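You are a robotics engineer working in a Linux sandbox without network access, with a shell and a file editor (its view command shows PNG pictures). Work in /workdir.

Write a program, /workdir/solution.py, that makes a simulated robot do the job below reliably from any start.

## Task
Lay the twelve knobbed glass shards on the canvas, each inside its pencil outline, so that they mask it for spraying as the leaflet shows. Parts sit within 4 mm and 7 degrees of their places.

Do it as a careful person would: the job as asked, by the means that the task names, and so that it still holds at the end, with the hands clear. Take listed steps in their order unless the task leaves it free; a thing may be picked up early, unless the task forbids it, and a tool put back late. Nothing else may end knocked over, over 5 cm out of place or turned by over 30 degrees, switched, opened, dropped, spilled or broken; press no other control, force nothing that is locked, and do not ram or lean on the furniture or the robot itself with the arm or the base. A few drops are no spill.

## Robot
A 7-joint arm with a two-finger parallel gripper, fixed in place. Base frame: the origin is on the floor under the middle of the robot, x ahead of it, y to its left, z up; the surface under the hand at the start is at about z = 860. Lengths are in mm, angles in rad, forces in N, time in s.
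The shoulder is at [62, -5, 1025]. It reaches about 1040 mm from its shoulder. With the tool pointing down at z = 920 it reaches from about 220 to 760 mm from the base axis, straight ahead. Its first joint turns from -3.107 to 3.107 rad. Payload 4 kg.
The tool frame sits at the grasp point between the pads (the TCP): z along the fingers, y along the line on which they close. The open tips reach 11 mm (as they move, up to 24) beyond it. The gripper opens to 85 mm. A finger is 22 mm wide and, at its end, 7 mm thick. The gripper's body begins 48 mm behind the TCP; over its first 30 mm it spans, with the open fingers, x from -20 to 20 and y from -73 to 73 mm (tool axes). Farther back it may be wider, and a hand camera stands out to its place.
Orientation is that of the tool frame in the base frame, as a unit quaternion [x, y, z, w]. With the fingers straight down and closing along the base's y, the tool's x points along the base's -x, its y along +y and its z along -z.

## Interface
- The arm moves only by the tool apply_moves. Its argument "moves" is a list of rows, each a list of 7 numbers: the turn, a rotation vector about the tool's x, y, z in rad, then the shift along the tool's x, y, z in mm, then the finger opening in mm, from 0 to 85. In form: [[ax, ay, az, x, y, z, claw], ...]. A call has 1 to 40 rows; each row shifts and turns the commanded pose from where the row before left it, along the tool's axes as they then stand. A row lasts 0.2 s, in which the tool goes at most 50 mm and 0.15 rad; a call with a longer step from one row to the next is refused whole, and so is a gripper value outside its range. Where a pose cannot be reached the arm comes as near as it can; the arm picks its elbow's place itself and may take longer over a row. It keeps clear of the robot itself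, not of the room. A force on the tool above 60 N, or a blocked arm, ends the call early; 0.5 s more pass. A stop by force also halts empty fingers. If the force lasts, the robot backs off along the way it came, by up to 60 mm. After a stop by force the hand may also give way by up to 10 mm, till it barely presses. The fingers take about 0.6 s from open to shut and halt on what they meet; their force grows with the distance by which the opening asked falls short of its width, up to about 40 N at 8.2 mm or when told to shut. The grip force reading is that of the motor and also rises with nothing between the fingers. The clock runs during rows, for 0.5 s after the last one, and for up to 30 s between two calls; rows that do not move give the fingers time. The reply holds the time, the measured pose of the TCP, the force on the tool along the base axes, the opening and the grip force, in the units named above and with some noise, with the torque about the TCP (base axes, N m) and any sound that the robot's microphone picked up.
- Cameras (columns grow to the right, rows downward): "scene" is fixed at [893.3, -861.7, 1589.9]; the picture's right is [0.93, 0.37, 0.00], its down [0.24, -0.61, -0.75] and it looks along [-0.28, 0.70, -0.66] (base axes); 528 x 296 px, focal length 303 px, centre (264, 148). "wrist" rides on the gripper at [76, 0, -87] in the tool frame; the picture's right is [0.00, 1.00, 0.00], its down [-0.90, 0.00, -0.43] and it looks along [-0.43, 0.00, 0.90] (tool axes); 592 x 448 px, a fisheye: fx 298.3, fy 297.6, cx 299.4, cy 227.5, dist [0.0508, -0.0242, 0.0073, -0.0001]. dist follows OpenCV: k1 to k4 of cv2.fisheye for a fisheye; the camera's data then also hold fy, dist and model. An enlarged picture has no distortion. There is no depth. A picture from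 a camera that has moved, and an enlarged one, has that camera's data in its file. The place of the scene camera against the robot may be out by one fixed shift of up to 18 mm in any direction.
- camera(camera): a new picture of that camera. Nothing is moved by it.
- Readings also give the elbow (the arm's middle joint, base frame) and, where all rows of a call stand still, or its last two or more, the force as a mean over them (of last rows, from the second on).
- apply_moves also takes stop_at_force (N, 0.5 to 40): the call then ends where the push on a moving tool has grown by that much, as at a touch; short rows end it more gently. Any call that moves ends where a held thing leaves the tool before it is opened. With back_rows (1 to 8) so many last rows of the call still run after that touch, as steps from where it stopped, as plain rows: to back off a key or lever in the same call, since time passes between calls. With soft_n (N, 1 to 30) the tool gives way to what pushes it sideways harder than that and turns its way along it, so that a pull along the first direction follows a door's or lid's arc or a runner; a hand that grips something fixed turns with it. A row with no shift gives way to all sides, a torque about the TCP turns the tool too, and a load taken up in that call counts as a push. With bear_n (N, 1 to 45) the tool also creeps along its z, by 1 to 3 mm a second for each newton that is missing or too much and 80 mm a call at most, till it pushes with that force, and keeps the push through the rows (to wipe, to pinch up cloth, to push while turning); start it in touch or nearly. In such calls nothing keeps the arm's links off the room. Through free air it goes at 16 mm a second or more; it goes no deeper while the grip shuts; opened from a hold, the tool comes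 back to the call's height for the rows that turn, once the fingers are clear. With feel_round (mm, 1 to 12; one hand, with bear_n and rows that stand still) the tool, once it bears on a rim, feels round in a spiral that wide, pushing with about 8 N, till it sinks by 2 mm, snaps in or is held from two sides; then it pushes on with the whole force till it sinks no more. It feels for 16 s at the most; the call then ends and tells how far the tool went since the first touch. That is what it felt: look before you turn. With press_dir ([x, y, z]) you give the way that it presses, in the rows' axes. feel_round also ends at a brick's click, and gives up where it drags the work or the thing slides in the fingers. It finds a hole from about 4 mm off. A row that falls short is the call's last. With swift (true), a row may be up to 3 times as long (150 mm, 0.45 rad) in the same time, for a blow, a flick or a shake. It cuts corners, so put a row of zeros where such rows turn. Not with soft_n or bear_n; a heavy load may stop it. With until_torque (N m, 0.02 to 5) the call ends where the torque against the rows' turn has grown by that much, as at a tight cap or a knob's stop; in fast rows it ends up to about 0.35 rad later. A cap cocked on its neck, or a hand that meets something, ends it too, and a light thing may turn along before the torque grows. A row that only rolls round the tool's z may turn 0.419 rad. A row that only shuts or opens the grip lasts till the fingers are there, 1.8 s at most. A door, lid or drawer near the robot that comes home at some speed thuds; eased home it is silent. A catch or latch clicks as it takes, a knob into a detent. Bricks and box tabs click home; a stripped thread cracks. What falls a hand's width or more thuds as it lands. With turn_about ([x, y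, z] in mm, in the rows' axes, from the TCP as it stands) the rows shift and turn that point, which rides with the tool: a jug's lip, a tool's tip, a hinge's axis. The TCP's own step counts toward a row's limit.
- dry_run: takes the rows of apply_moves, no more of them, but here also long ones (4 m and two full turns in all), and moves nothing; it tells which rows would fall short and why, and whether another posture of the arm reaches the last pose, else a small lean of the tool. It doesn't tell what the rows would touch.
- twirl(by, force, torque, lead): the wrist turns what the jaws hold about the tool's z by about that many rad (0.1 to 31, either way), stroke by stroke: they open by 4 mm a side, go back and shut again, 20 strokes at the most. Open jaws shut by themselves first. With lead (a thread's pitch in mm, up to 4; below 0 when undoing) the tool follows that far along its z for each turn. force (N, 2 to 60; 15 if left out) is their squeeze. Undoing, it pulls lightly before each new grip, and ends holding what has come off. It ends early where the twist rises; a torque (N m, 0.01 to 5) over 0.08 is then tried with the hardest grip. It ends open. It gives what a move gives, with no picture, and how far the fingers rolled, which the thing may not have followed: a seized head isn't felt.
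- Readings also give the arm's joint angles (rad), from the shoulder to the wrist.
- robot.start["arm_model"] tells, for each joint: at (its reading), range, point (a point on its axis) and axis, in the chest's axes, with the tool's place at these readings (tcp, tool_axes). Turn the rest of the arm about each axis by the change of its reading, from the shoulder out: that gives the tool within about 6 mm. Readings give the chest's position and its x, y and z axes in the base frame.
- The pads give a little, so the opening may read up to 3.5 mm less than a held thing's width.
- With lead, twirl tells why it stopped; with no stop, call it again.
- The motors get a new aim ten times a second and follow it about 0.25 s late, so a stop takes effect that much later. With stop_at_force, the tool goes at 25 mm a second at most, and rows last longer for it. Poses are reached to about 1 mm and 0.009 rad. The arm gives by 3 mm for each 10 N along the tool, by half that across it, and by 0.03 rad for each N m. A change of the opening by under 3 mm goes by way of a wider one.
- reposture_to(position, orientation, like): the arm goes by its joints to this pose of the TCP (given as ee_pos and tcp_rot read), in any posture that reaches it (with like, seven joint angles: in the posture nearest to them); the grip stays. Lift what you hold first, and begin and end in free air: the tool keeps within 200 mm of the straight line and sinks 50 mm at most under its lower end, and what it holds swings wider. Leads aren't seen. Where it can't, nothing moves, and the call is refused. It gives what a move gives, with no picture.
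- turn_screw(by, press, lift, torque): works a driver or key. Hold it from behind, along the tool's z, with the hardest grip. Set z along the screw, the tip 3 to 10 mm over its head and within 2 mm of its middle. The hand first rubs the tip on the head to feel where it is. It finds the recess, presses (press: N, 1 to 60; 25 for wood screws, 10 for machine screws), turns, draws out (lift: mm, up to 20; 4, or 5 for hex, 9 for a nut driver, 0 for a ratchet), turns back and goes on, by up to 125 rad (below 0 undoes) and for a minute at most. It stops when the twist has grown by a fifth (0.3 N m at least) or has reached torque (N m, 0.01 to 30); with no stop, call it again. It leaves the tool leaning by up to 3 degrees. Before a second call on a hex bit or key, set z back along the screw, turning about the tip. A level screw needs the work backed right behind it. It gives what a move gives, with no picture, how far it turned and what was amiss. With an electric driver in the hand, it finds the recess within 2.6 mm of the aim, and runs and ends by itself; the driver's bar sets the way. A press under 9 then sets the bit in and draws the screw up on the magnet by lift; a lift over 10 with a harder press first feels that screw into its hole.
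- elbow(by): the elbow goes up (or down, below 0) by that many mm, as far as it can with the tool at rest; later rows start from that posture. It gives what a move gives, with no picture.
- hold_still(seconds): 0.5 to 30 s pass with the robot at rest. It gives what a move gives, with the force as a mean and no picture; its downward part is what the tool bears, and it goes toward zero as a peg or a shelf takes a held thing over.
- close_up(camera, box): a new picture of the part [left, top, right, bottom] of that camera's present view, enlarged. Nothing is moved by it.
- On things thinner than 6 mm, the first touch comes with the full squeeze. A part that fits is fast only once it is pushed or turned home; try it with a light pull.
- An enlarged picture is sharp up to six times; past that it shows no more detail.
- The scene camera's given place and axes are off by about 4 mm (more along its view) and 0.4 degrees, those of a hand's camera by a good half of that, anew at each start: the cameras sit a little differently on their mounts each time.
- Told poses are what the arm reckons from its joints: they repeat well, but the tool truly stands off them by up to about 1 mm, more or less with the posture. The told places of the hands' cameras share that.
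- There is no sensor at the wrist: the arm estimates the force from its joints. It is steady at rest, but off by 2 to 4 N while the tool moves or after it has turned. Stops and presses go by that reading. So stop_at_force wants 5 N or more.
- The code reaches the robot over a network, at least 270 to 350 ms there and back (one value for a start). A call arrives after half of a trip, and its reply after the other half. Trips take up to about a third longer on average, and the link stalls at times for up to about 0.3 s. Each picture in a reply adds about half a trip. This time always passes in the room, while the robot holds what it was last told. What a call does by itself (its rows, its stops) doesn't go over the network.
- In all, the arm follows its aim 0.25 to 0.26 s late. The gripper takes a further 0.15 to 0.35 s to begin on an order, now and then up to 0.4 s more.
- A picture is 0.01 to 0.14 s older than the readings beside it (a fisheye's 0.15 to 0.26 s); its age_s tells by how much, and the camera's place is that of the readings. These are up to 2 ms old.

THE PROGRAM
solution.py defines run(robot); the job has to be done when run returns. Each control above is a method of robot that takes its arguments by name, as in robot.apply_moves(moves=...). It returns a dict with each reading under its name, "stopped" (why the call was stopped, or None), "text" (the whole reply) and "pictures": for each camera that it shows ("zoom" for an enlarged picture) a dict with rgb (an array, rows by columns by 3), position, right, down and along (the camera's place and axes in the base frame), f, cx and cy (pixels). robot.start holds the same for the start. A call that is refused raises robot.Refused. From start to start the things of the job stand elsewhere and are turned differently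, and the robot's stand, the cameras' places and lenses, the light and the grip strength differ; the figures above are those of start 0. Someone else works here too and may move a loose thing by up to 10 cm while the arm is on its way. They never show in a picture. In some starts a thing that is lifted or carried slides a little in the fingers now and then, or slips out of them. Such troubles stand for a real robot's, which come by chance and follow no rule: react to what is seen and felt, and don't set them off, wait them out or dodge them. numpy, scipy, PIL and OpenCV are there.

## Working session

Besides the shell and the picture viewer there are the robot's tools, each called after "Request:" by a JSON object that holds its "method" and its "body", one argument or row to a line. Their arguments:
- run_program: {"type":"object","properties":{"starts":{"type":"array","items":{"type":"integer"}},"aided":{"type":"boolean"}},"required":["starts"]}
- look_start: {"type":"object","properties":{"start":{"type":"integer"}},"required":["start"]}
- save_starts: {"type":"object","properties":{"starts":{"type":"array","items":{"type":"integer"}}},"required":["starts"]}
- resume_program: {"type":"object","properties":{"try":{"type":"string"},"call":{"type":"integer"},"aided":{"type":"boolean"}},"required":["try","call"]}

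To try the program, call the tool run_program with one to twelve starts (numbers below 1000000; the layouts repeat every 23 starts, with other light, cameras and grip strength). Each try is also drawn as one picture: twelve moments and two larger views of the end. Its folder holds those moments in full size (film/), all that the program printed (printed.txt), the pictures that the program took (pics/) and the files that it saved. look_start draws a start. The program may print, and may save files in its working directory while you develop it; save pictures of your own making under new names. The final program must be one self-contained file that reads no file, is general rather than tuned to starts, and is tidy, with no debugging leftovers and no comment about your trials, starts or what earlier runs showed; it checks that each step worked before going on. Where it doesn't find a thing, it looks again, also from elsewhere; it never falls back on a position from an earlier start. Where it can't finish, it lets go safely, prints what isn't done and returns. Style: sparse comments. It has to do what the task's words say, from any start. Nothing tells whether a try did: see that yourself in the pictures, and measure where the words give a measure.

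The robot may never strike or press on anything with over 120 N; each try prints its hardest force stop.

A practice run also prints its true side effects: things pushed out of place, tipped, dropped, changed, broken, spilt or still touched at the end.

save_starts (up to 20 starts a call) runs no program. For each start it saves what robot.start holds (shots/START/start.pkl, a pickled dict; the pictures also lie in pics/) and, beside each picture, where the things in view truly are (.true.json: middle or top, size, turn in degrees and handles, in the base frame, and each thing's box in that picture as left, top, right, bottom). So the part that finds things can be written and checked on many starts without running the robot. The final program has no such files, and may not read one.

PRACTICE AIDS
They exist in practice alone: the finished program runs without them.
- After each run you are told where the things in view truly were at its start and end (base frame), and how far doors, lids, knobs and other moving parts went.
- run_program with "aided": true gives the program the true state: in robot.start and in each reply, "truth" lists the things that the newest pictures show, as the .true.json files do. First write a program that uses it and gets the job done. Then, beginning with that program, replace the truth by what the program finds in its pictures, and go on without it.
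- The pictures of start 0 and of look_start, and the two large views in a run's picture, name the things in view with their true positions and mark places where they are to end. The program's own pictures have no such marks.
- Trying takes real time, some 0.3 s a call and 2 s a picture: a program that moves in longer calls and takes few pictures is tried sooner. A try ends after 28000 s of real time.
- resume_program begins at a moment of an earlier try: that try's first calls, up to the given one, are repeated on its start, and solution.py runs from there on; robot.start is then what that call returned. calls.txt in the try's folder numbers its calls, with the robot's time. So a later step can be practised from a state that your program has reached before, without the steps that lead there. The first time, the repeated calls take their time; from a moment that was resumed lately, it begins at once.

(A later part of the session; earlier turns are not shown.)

```bash
cd /workdir && cat src/d_job.py
```

```text
@dataclass(eq=False)
class Shard:
    kind: int
    pose: np.ndarray
    support: dict
    sure: bool = False
    failed_grips: tuple = ()

    def overlap(self, kind, pose):
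        """Seen from above, the middle of what it shares with a shard at that pose, or None."""
        flats = [placed(p, SHAPES[k].corners)[:, :2].astype(np.float32)
                 for k, p in ((kind, pose), (self.kind, self.pose))]
        area, shared = cv2.intersectConvexConvex(*flats)
        return shared.reshape(-1, 2).mean(0) if area > 2 else None

    def height_at(self, spot):
        return self.pose[2, 3] - (spot - self.pose[:2, 3]) @ self.pose[:2, 2] / self.pose[2, 2]

    def may_cover(self, other):
        spot = self.overlap(other.kind, other.pose)
        if spot is None:
            return False
        return not self.sure or self.height_at(spot) > other.height_at(spot) + 1


class Hand:
    """Moves the tool and takes pictures."""

    STRIDE = 28.0

    def __init__(self, robot):
        self.robot = robot
        self.reading = robot.start
        self.arm = Arm(robot.start)
        self.room = Room(self.arm)
        self.fisheye = robot.start["pictures"]["wrist"]
        self.mount, self.whites = np.eye(4), []
        self.offset = np.zeros(3)
        self.claw = WIDE
        self.shards = []
        self.held = self.hold = self.source = None

    @property
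    def tool(self):
        """The tool's pose, made to agree with the told places of the hand's camera."""
        return frame(self.offset) @ tool_of(self.reading)

    @property
    def gap(self):
        return self.reading["finger_gap"]

    def lying(self, but=None):
        return [shard.pose for shard in self.shards if shard not in (but, self.held)]

    def has_knob(self):
        return 2 * KNOB_R - 5 < self.gap < 2 * KNOB_R + 4

    def send(self, rows, **options):
        """Run rows; tells whether they ran to their end."""
        rows = [[*map(float, row), self.claw] for row in rows]
        for first in range(0, len(rows), 40):
            if not self.note(self.robot.apply_moves(moves=rows[first:first + 40], **options)):
                return False
        return True

    def note(self, reading):
        self.reading, stopped = reading, reading["stopped"]
        if self.held:
            self.held.pose = self.tool @ self.hold
            if stopped and self.has_knob():
                self.reading = {**self.robot.hold_still(seconds=0.5), "stopped": stopped}
            if not self.has_knob():
                self.held.pose[2, 3] = self.ground(origin(self.held.pose)) + GLASS
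                self.held.sure, self.held = False, None
                raise Retry("the shard slipped out of the fingers")
        return not stopped

    def trail(self, stops, stride=STRIDE):
        """Poses, one to a row, of straight and eased legs through the stops."""
        trail = [self.tool]
        for stop in stops:
            a, b = self.room.coordinates(trail[-1]), self.room.coordinates(stop)
            count = steps(a, b, stride, 0.1)
            while True:
                share = np.linspace(0, 1, count + 1)
                share -= 0.35 * np.sin(2 * np.pi * share) / (2 * np.pi)
                leg = self.room.poses(a + share[:, None] * (b - a))
                if norm(turn_of(inv(leg[:-1]) @ leg[1:]), axis=1).max() < 0.14:
                    break
                count += 1
            trail.extend(leg[1:])
        return np.array(trail[1:])

    def before_sag(self, trail):
        """How many poses can be passed before the elbow needs raising."""
        elbow, wrist, angles = self.arm.follow(self.reading["joint angles"], trail)
        foreseen = self.room.arm_clearance(elbow, wrist, self.arm.slack(angles))
        best = self.room.upright_clearance(trail)
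        return np.append(foreseen < np.minimum(best - 2, 28), True).argmax()

    def move(self, stops, stride=STRIDE, **options):
        """Go through the poses, raising the elbow wherever it would come near something."""
        trail, least = self.trail(stops, stride), 0
        while True:
            part, trail = np.split(trail, [max(least, self.before_sag(trail))])
            if len(part):
                poses = np.array([self.tool, *part, part[-1]])
                hops = inv(poses[:-1]) @ poses[1:]
                if not self.send(np.hstack([turn_of(hops), origin(hops)]).round(5), **options):
                    return False
                distance, angle = apart(self.tool, part[-1])
                if distance > 8 or angle > 0.08:
                    raise Retry("the arm fell short")
            if not len(trail):
                return True
            if not self.note(self.robot.elbow(by=200)):
                return False
            trail, least = np.vstack([self.trail(trail[:1], stride), trail[1:]]), 3

    def set_claw(self, opening):
        if opening != self.claw:
            self.claw = opening
            self.send(np.zeros((2, 6)))

    def lookout(self, bearing, radius=400):
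        """A tool pose over all that stands on the table, with the camera facing outwards."""
        turn = frame((*self.room.shoulder[:2], TABLE_Z), Z * bearing)
        return turn @ frame((radius, 0, 330)) @ pointing(0, 0.5)

    def unwind(self):
        """Rise clear of the table and take a posture with every joint near mid-range."""
        rise = max(0, TABLE_Z + 350 - self.tool[2, 3])
        lifts = int(rise / 25) + 1
        if not self.send([(0, 0, 0, *self.tool[2, :3] * rise / lifts)] * lifts):
            raise GiveUp("the arm is blocked")
        bearing = float(self.room.bearing(origin(self.tool)))
        for radius in (400, 340, 460):
            goal = raised(self.lookout(bearing, radius), 20)
            with suppress(self.robot.Refused):
                if self.note(self.robot.reposture_to(
                        position=origin(goal).tolist(), like=[bearing, 0, 0, 1.5, 0, 1.2, 0],
                        orientation=Rotation.from_rotvec(turn_of(goal)).as_quat().tolist())):
                    return
        raise GiveUp("the arm cannot take its working posture")

    def route(self, goal):
        load = placed(self.hold, SHAPES[self.held.kind].underside) if self.held else None
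        stops = self.room.route(self.tool, goal, max(self.gap, self.claw), self.lying(), load)
        if stops is None:
            raise Retry("no free way")
        return stops

    def travel(self, goal):
        stops = self.route(goal)
        if not self.held and self.arm.winds_up(self.reading["joint angles"], self.trail(stops)):
            self.move(self.route(self.lookout(self.room.bearing(origin(self.tool)), 520)))
            self.unwind()
            stops = self.route(goal)
        if not self.move(stops):
            raise Retry(f"stopped on the way ({self.reading['stopped']})")

    def ground(self, point):
        """About how high a shard rests at this place."""
        on_canvas = (abs(placed(inv(self.room.canvas), point)[:2]) < FRAME).all()
        return self.room.table + (CANVAS_H if on_canvas else BOARD_H - 1)

    def view(self, picture):
        lack = picture["position"] - origin(self.tool @ CAMERA)
        self.offset = np.clip(self.offset + 0.4 * lack, -2, 2)
        return View(picture, self.mount, np.median(self.whites, axis=0), self.gap)

    def wide_view(self):
        picture = self.robot.camera(camera="wrist")["pictures"]["wrist"]
        self.whites.append(white_of(picture))
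        return self.view(picture)

    def zoom(self, point, half):
        """An enlarged picture of `half` mm around the point."""
        local = placed(inv(self.tool @ CAMERA @ self.mount), point)
        size = np.array(self.fisheye["rgb"].shape[1::-1])
        middle = np.clip(project(self.fisheye, local), 0, size)
        reach = 0.92 * self.fisheye["f"] * np.arctan(half / norm(local))
        box = np.clip([middle - reach, middle + reach], 0, size).astype(int).ravel().tolist()
        return self.view(self.robot.close_up(camera="wrist", box=box)["pictures"]["zoom"])

    def facing(self, point, distance, yaws, pitches):
        """Tool poses whose camera sees the point from this far, clear of the fingers."""
        sight = unit(np.array([0, -0.2, 1.0])) * distance
        tools = pointing(self.room.bearing(point) + np.array(yaws), np.array(pitches))
        return frame(point) @ tools @ frame(-placed(CAMERA, sight))

    def look(self, point, half, distance, unlike=()):
        """Go and take a picture from above, or from another side than the views in `unlike`."""
        room = self.room
        yaws, pitches = grid(span(2.4, 0.3), np.arange(-0.3, 0.95, 0.13)).T
        tools = np.vstack([self.facing(point, distance + more, yaws, pitches) for more in (0, 60)])
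        sights = origin(tools @ CAMERA) - point
        cost = room.cost(tools, room.clearance(tools, self.claw, self.lying()) - 10)
        cost += 0.005 * norm(sights, axis=1) + 2 * np.arccos(unit(sights)[:, 2].clip(-1, 1))
        cost += 0.3 * norm(turn_of(inv(self.tool) @ tools), axis=1)
        cost += 3 * (room.to_tall(point + sights[:, None] * grid([0.3, 0.5, 0.7])).min(1) < 15)
        for view in unlike:
            parallax = np.arccos((unit(sights) @ unit(view.eye - point)).clip(-1, 1))
            cost += 8 * np.maximum(0.4 - parallax, 0)
        if not np.isfinite(cost.min()):
            raise Retry("no place to look from")
        self.travel(tools[cost.argmin()])
        return self.zoom(point, half)


class Job(Hand):
    GRIPS, PITCHES = grips([0, 0.15, 0.3, 0.42, 0.54, 0.62, 0.7, 0.78, 0.86, -0.15, -0.3])
    HOVER = KNOB_H + GLASS + 12
    LIKELY, CERTAIN = 0.3, 0.5
    TRIES = 14

    def do(self):
        self.unwind()
        self.find_station()
        self.survey(0)
        tries, checked, troubled = [0] * len(KINDS), False, False
        while True:
            kind = next((k for k in self.missing() if tries[k] < self.TRIES), None)
            if kind is None and checked:
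                break
            try:
                checked = kind is None
                if not checked:
                    tries[kind] += 1
                    if not self.advance(kind, Room.ROOMY if tries[kind] % 3 else Room.TIGHT):
                        tries[kind] += self.TRIES // 4
                if checked or troubled:
                    troubled = False
                    self.inspect()
            except (Retry, self.robot.Refused) as trouble:
                print(f"Trying again: {trouble}.")
                troubled = True
                self.let_go()

    def find_station(self):
        """Find the canvas, the leaflet and the cans from high up."""
        room = self.room
        self.claw = WIDE
        for radius in (400, 480, 330):
            views = []
            for bearing in (1.05, 0.7, 0.3, -0.75, -0.2):
                with suppress(Retry):
                    self.travel(self.lookout(bearing, radius))
                views.append(self.wide_view())
            middle = np.append(room.shoulder[:2], room.table) + X * 450
            room.leaflet = find_leaflet(views, middle)
            rough = find_frame(views, middle + Z * CANVAS_H)
            if rough is None or room.leaflet is None:
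                continue
            room.cans = find_cans(views, middle)
            canvas, support = self.calibrate(rough) if room.canvas is None else self.refit(rough)
            if support > 0.6:
                room.canvas, room.table = canvas, canvas[2, 3] - CANVAS_H
                return
        raise GiveUp("the canvas and its leaflet were not found")

    def calibrate(self, rough):
        """Measure the canvas and the camera's mount together, from several sides."""
        yaws, pitches = (0, 0, 1.5, 1.5, -1.5, -1.5), (0.5, -0.1, -0.1, 0.5, 0.5, -0.1)
        views, seen = [], []
        self.mount[:] = np.eye(4)
        tools = self.facing(origin(rough), 250, yaws, pitches)
        for tool in tools[self.room.clearance(tools, self.claw, []) > 12]:
            self.travel(tool)
            views.append(self.zoom(origin(rough), 135))
            rough = match_lines(views[-1], rough, 12, (0,) if seen else (0, np.pi))
            seen.append(origin(rough))
        if len(views) < 3:
            return rough, 0
        slopes = np.vstack([np.hstack([np.eye(3), -view.told[:3, :3]]) for view in views])
        step = robust_step(slopes, (seen - origin(rough)).ravel(), 2.0,
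                           np.array([0, 0, 0, 0.02, 0.02, 0.02]), np.zeros(6))
        self.mount[:] = frame(step[3:])
        return fit_canvas(views, frame(step[:3]) @ rough, [1.5] * 8, calibrate=True)

    def refit(self, rough):
        """Measure a canvas that has moved, with shards on it or not."""
        if np.cos(yaw_of(rough) - yaw_of(self.room.canvas)) < 0:
            rough = rough @ frame(turn=Z * np.pi)
        return fit_canvas([self.look(origin(rough), 170, 290)], rough, (10, 6, 3, 1.5, 1.5))

    def canvas_stays(self, view, kind):
        """Whether the view shows the outline of this kind where it is expected."""
        canvas, support = fit_canvas([view], self.room.canvas)
        return support > 0.65 and self.misfit(kind, canvas @ SHAPES[kind].home) < 1.3

    def survey(self, attempt):
        """Look over the table all round the canvas; each attempt looks from elsewhere."""
        self.claw = WIDE
        spots = np.array([(-160, -340, 0), (60, -320, 0), (110, 0, 0), (80, 290, 0),
                          (-20, 450, 0), (-160, 340, 0)]) - Z * CANVAS_H
        for spot in placed(self.room.canvas, spots + circle(3)[attempt % 3] * 90 * (attempt > 0)):
            with suppress(Retry):
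                self.take_stock(self.look(spot, 205, 385))

    def knobs_in(self, view, height):
        """Rays to the knobs in a view, less those printed on the leaflet."""
        rays = find_knobs(view, height + GLASS + KNOB_H / 2)
        along = np.arange(0, 500, 5)[:, None]
        return [ray for ray in rays if self.room.to_leaflet(
            view.eye + ray * np.minimum(along, (height + 10 - view.eye[2]) / ray[2])).min() > 0]

    def off_ray(self, shard, view, ray):
        return norm(np.cross(placed(shard.pose, KNOB) - view.eye, ray))

    def take_stock(self, view):
        """Note the shards in a view that are not yet known."""
        for ray in self.knobs_in(view, self.room.table + BOARD_H):
            if any(self.off_ray(shard, view, ray) < 12 for shard in self.shards):
                continue
            knob = view.eye + ray * (self.room.canvas[2, 3] - view.eye[2]) / ray[2]
            knob += ray * (self.ground(knob) + GLASS + KNOB_H / 2 - knob[2]) / ray[2]
            fits = identify([view], knob, KINDS, stances([0]), RESTING)
            kind = max(fits, key=lambda k: fits[k][1])
            self.shards.append(Shard(kind, fits[kind][0], {k: fit[1] for k, fit in fits.items()}))

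    def examine(self, shard):
        """Look closely at a shard; if it is gone, forget it and look around. Gives a view."""
        self.claw = OPEN
        knob = placed(shard.pose, KNOB)
        half = SHAPES[shard.kind].radius + 25
        others = [other for other in self.shards if other is not shard]
        views, sights = [], []
        for _ in range(4):
            view = self.look(knob, half, 190, views)
            if shard.sure and not views and self.confirm(shard, view):
                return view
            views.append(view)
            rays = [ray for ray in self.knobs_in(view, shard.pose[2, 3] - GLASS)
                    if self.off_ray(shard, view, ray) < min(
                        [35] + [self.off_ray(other, view, ray) for other in others])]
            if rays:
                sights.append((view.eye, min(rays, key=lambda r: self.off_ray(shard, view, r))))
            elif len(views) > 1 and not sights:
                break
            if len(sights) < 2:
                continue
            knob = crossing(sights, knob)
            for tilts in ([0], [0.3, 0.55, 0.8]):
                fits = identify(views, knob, KINDS, stances(tilts), FREE)
                kind = max(fits, key=lambda k: fits[k][1])
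                if fits[kind][1] > self.CERTAIN:
                    for other in others:
                        other.sure &= other.kind != kind
                    shard.kind, shard.pose, shard.sure = kind, fits[kind][0], True
                    return view
        if len(sights) > 1:
            pose, support = fit_knob(views, knob)
            if support > self.CERTAIN:
                shard.kind, shard.pose, shard.sure = UNKNOWN, pose, True
                return view
        self.shards.remove(shard)
        self.claw = WIDE
        view = self.look(knob, 190, 330)
        self.take_stock(view)
        return view

    def confirm(self, shard, view):
        """Update a known shard from one view, if it still lies about where it was."""
        pose, support = fit_shard([view], shard.kind, shard.pose, STEADY)
        shard.sure = support > self.LIKELY
        if shard.sure:
            shard.pose = pose
        return shard.sure

    def locate(self, kind):
        """The shard of this kind or an unknown one, freshly seen, or None."""
        surveys = 0
        for _ in range(25):
            options = [s for s in self.shards if s.kind in (kind, UNKNOWN) or not s.sure]
            if options:
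                shard = max(options, key=lambda s: (s.kind == kind, s.sure, s.support.get(kind, 0)))
                self.examine(shard)
                if shard in self.shards and shard.kind in (kind, UNKNOWN):
                    return shard
            elif surveys < 3:
                surveys += 1
                self.survey(surveys)
            else:
                break
        return None

    def home(self, kind):
        return self.room.canvas @ SHAPES[kind].home

    def misfit(self, kind, pose, goal=None):
        """How far, seen from above, the worst corner is from its place."""
        goal = self.home(kind) if goal is None else goal
        off = placed(pose, SHAPES[kind].corners) - placed(goal, SHAPES[kind].corners)
        return norm(off[:, :2], axis=1).max()

    def is_home(self, shard):
        level = tilt_of(shard.pose) < 0.07 and shard.pose[2, 3] < self.home(shard.kind)[2, 3] + 5
        return shard.sure and level and self.misfit(shard.kind, shard.pose) < 2.3

    def missing(self):
        done = {shard.kind for shard in self.shards if self.is_home(shard)}
        return [kind for kind in KINDS if kind not in done]

    def squatters(self, shard):
        """The other shards that lie on this one's outline."""
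        return [other for other in self.shards if other is not shard
                and other.overlap(shard.kind, self.home(shard.kind)) is not None]

    def topmost(self, shard, *below):
        """The shard itself, or the one that has to come off it first."""
        covers = [other for other in self.shards
                  if other not in (shard, *below) and other.may_cover(shard)]
        return self.topmost(covers[0], shard, *below) if covers and shard.sure else shard

    def advance(self, kind, least):
        """Lay this kind's shard, or clear its way. Tells whether anything could be done."""
        wanted = self.locate(kind)
        if wanted is None or self.is_home(wanted):
            return wanted is not None
        squatters = self.squatters(wanted) if wanted.kind == kind else []
        shard = self.topmost((squatters + [wanted])[0])
        if not shard.sure:
            self.examine(shard)
            return True
        due = shard.kind <= kind and not self.squatters(shard)
        plan = due and self.plan(shard, [self.home(shard.kind)], least, least)
        near = np.sign(placed(inv(self.room.canvas), origin(shard.pose))[1])
        for side in (near, -near):
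            plan = plan or self.plan(shard, self.parking(shard, side), Room.TIGHT, least)
        if not plan:
            return False
        grip, goal = plan
        self.pick(shard, grip)
        moved = fit_canvas([self.carry(goal)], self.room.canvas)[1] < self.CERTAIN
        if moved:
            self.let_go()
        else:
            self.put(goal)
        if moved or not self.canvas_stays(self.examine(shard), shard.kind):
            self.find_station()
            self.inspect()
        return True

    def plan(self, shard, goals, room_to_take, room_to_put):
        """The handiest grip and goal for moving the shard, or None."""
        room, others = self.room, self.lying(shard)

        def cost(tools, gap, rise, least):
            clear = [room.clearance(raised(tools, up), gap, others) for up in (0, rise / 2, rise)]
            return room.cost(tools, np.min(clear, axis=0), least)

        taking = cost(shard.pose @ self.GRIPS, OPEN, self.lift(shard), room_to_take)
        for failed in shard.failed_grips:
            taking += 2 * (self.GRIPS[:, :3, 1] @ failed[:3, 1]) ** 4
        able = np.isfinite(taking)
        if not able.any() or not len(goals):
            return None
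        holds, taking = self.GRIPS[able], (taking + 1.5 * abs(self.PITCHES))[able]
        costs = np.array([taking + cost(goal @ holds, LOOSE, self.HOVER, room_to_put)
                          + norm(origin(goal) - origin(shard.pose)) / 400 for goal in goals])
        goal, grip = np.unravel_index(costs.argmin(), costs.shape)
        return (holds[grip], goals[goal]) if np.isfinite(costs.min()) else None

    def parking(self, shard, side):
        """Free places on the board to one side of the canvas, to put the shard down on."""
        room, shape = self.room, SHAPES[shard.kind]
        middle = placed(room.canvas, np.array([0, side * 290, BOARD_H - CANVAS_H]))
        self.claw = WIDE
        view = self.look(middle, 200, 350)
        self.take_stock(view)
        spots = middle + grid(span(150, 10), span(150, 10), [0])
        spins = frame(turn=np.outer(np.arange(12) * np.pi / 6, Z))
        goals = (frame(spots)[:, None] @ spins).reshape(-1, 4, 4)
        under = placed(goals, np.vstack([shape.underside + Z * GLASS,
                                         (shape.points + 7 * shape.normals)[::2]]))
        dark = view.sample(view.grey, under) < 0.55 * np.percentile(view.grey, 90)
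        busy = np.maximum(view.sample(view.green, under), view.sample(view.wood, under)) > 0.6
        free = view.sees(under).all(1) & ~busy.any(1) & (dark.mean(1) > 0.93)
        goals = raised(goals[free], GLASS)
        reach = norm(origin(goals)[:, :2] - room.shoulder[:2], axis=1)
        order = np.argsort(np.maximum(reach, 600) + room.random.uniform(0, 30, len(goals)))
        return goals[order[:40]]

    def lift(self, shard):
        """How far to lift a shard so that it passes over the knobs around it."""
        lowest = placed(shard.pose, SHAPES[shard.kind].underside)[:, 2].min()
        return max(self.ground(origin(shard.pose)) + self.HOVER - lowest, 20)

    def pick(self, shard, grip):
        self.claw = OPEN
        self.travel(shard.pose @ raised(grip, 30))
        view = self.zoom(origin(shard.pose), SHAPES[shard.kind].radius + 15)
        if not self.confirm(shard, view):
            raise Retry("the shard is not where it was")
        shard.sure, shard.failed_grips = False, (*shard.failed_grips, grip)
        if not self.move([shard.pose @ raised(grip, 20), shard.pose @ grip], 5, stop_at_force=10):
            raise Retry("the fingers met something")
        self.set_claw(SHUT)
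        if not self.has_knob():
            raise Retry("the fingers missed the knob")
        self.held, self.hold, self.source = shard, inv(self.tool) @ shard.pose, shard.pose
        self.hold[1, 3] = 0
        shard.sure, shard.failed_grips = True, ()
        if not self.move([raised(self.tool, self.lift(shard))], 12):
            raise Retry("stopped while lifting")

    def sight_held(self):
        """See how the shard sits in the fingers."""
        shard = self.held
        view = self.zoom(origin(shard.pose), SHAPES[shard.kind].radius + 15)
        if shard.kind != UNKNOWN:
            shard.pose = fit_held(view, shard.kind, self.tool @ self.hold, self.tool[:3, 1])
            self.hold = inv(self.tool) @ shard.pose
        return view

    def carry(self, goal):
        """Bring the held shard over its goal. Gives a view of it."""
        self.travel(raised(goal, self.HOVER) @ inv(self.hold))
        return self.sight_held()

    def lower(self, goal, heights, stride):
        """Lower the held shard to these heights over its goal; a touch ends the move."""
        tools = np.array([raised(goal, height) @ inv(self.hold) for height in heights])
        if self.room.upright_clearance(tools).min() < 0:
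            raise Retry("the shard has turned too far in the fingers")
        self.move(tools, stride, stop_at_force=8)
        self.sight_held()

    def put(self, goal):
        shard = self.held
        self.lower(goal, (self.HOVER - 3, GLASS + 3), 8)
        for attempt in range(3):
            self.lower(goal, (GLASS + 2, -0.7), 2)
            if attempt == 2 or self.misfit(shard.kind, shard.pose, goal) < 1.3:
                break
            self.move([raised(self.tool, GLASS + 2)])
        lack = inv(goal) @ shard.pose
        shard.pose = goal @ frame(origin(lack) * (1, 1, 0), Z * yaw_of(lack))
        shard.sure = lack[2, 3] < 2.5 and shard.kind != UNKNOWN
        self.release()

    def release(self):
        self.held = None
        if self.claw < LOOSE:
            self.set_claw(LOOSE)
        self.move([raised(self.tool, 30)], 10)

    def let_go(self):
        """Put what is held back, or else straight down, and draw the open hand up."""
        troubles = Retry, self.robot.Refused
        with suppress(*troubles):
            if self.held:
                self.carry(self.source)
                self.put(self.source)
                return
        with suppress(*troubles):
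            if self.held:
                self.held.sure = False
                self.move([raised(self.tool, self.room.table - self.held.pose[2, 3])], 5,
                          stop_at_force=8)
        with suppress(*troubles):
            self.release()

    def inspect(self):
        """Check the canvas and every shard on it once more."""
        self.claw = WIDE
        for side, corner in ((-1, 6), (1, 8)):
            view = self.look(placed(self.room.canvas, Y * side * 55), 115, 260)
            if not self.canvas_stays(view, corner):
                self.find_station()
            for shard in self.shards:
                x, y, _ = placed(inv(self.room.canvas), origin(shard.pose))
                if shard.sure and abs(x) < FRAME[0] and 0 < y * side < FRAME[1]:
                    pose, support = fit_shard([view], shard.kind, shard.pose, STEADY)
                    moved = self.misfit(shard.kind, pose, shard.pose) > 1.5
                    shard.sure = support > self.LIKELY and not moved


def crossing(sights, near):
    """The point closest to all lines of sight."""
    across = [np.eye(3) - np.outer(ray, ray) for _, ray in sights]
    pull = sum(plane @ eye for plane, (eye, _) in zip(across, sights))
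    return np.linalg.solve(sum(across) + 0.002 * np.eye(3), pull + 0.002 * near)


def run(robot):
    job = Job(robot)
    try:
        job.do()
    except Exception as trouble:
        print(f"Stopping: {trouble}.")
        job.let_go()
    missing = job.missing()
    if missing:
        print("Not laid (numbered in the leaflet's order):", [kind + 1 for kind in missing])
    else:
        print("All twelve shards lie inside their outlines.")
```

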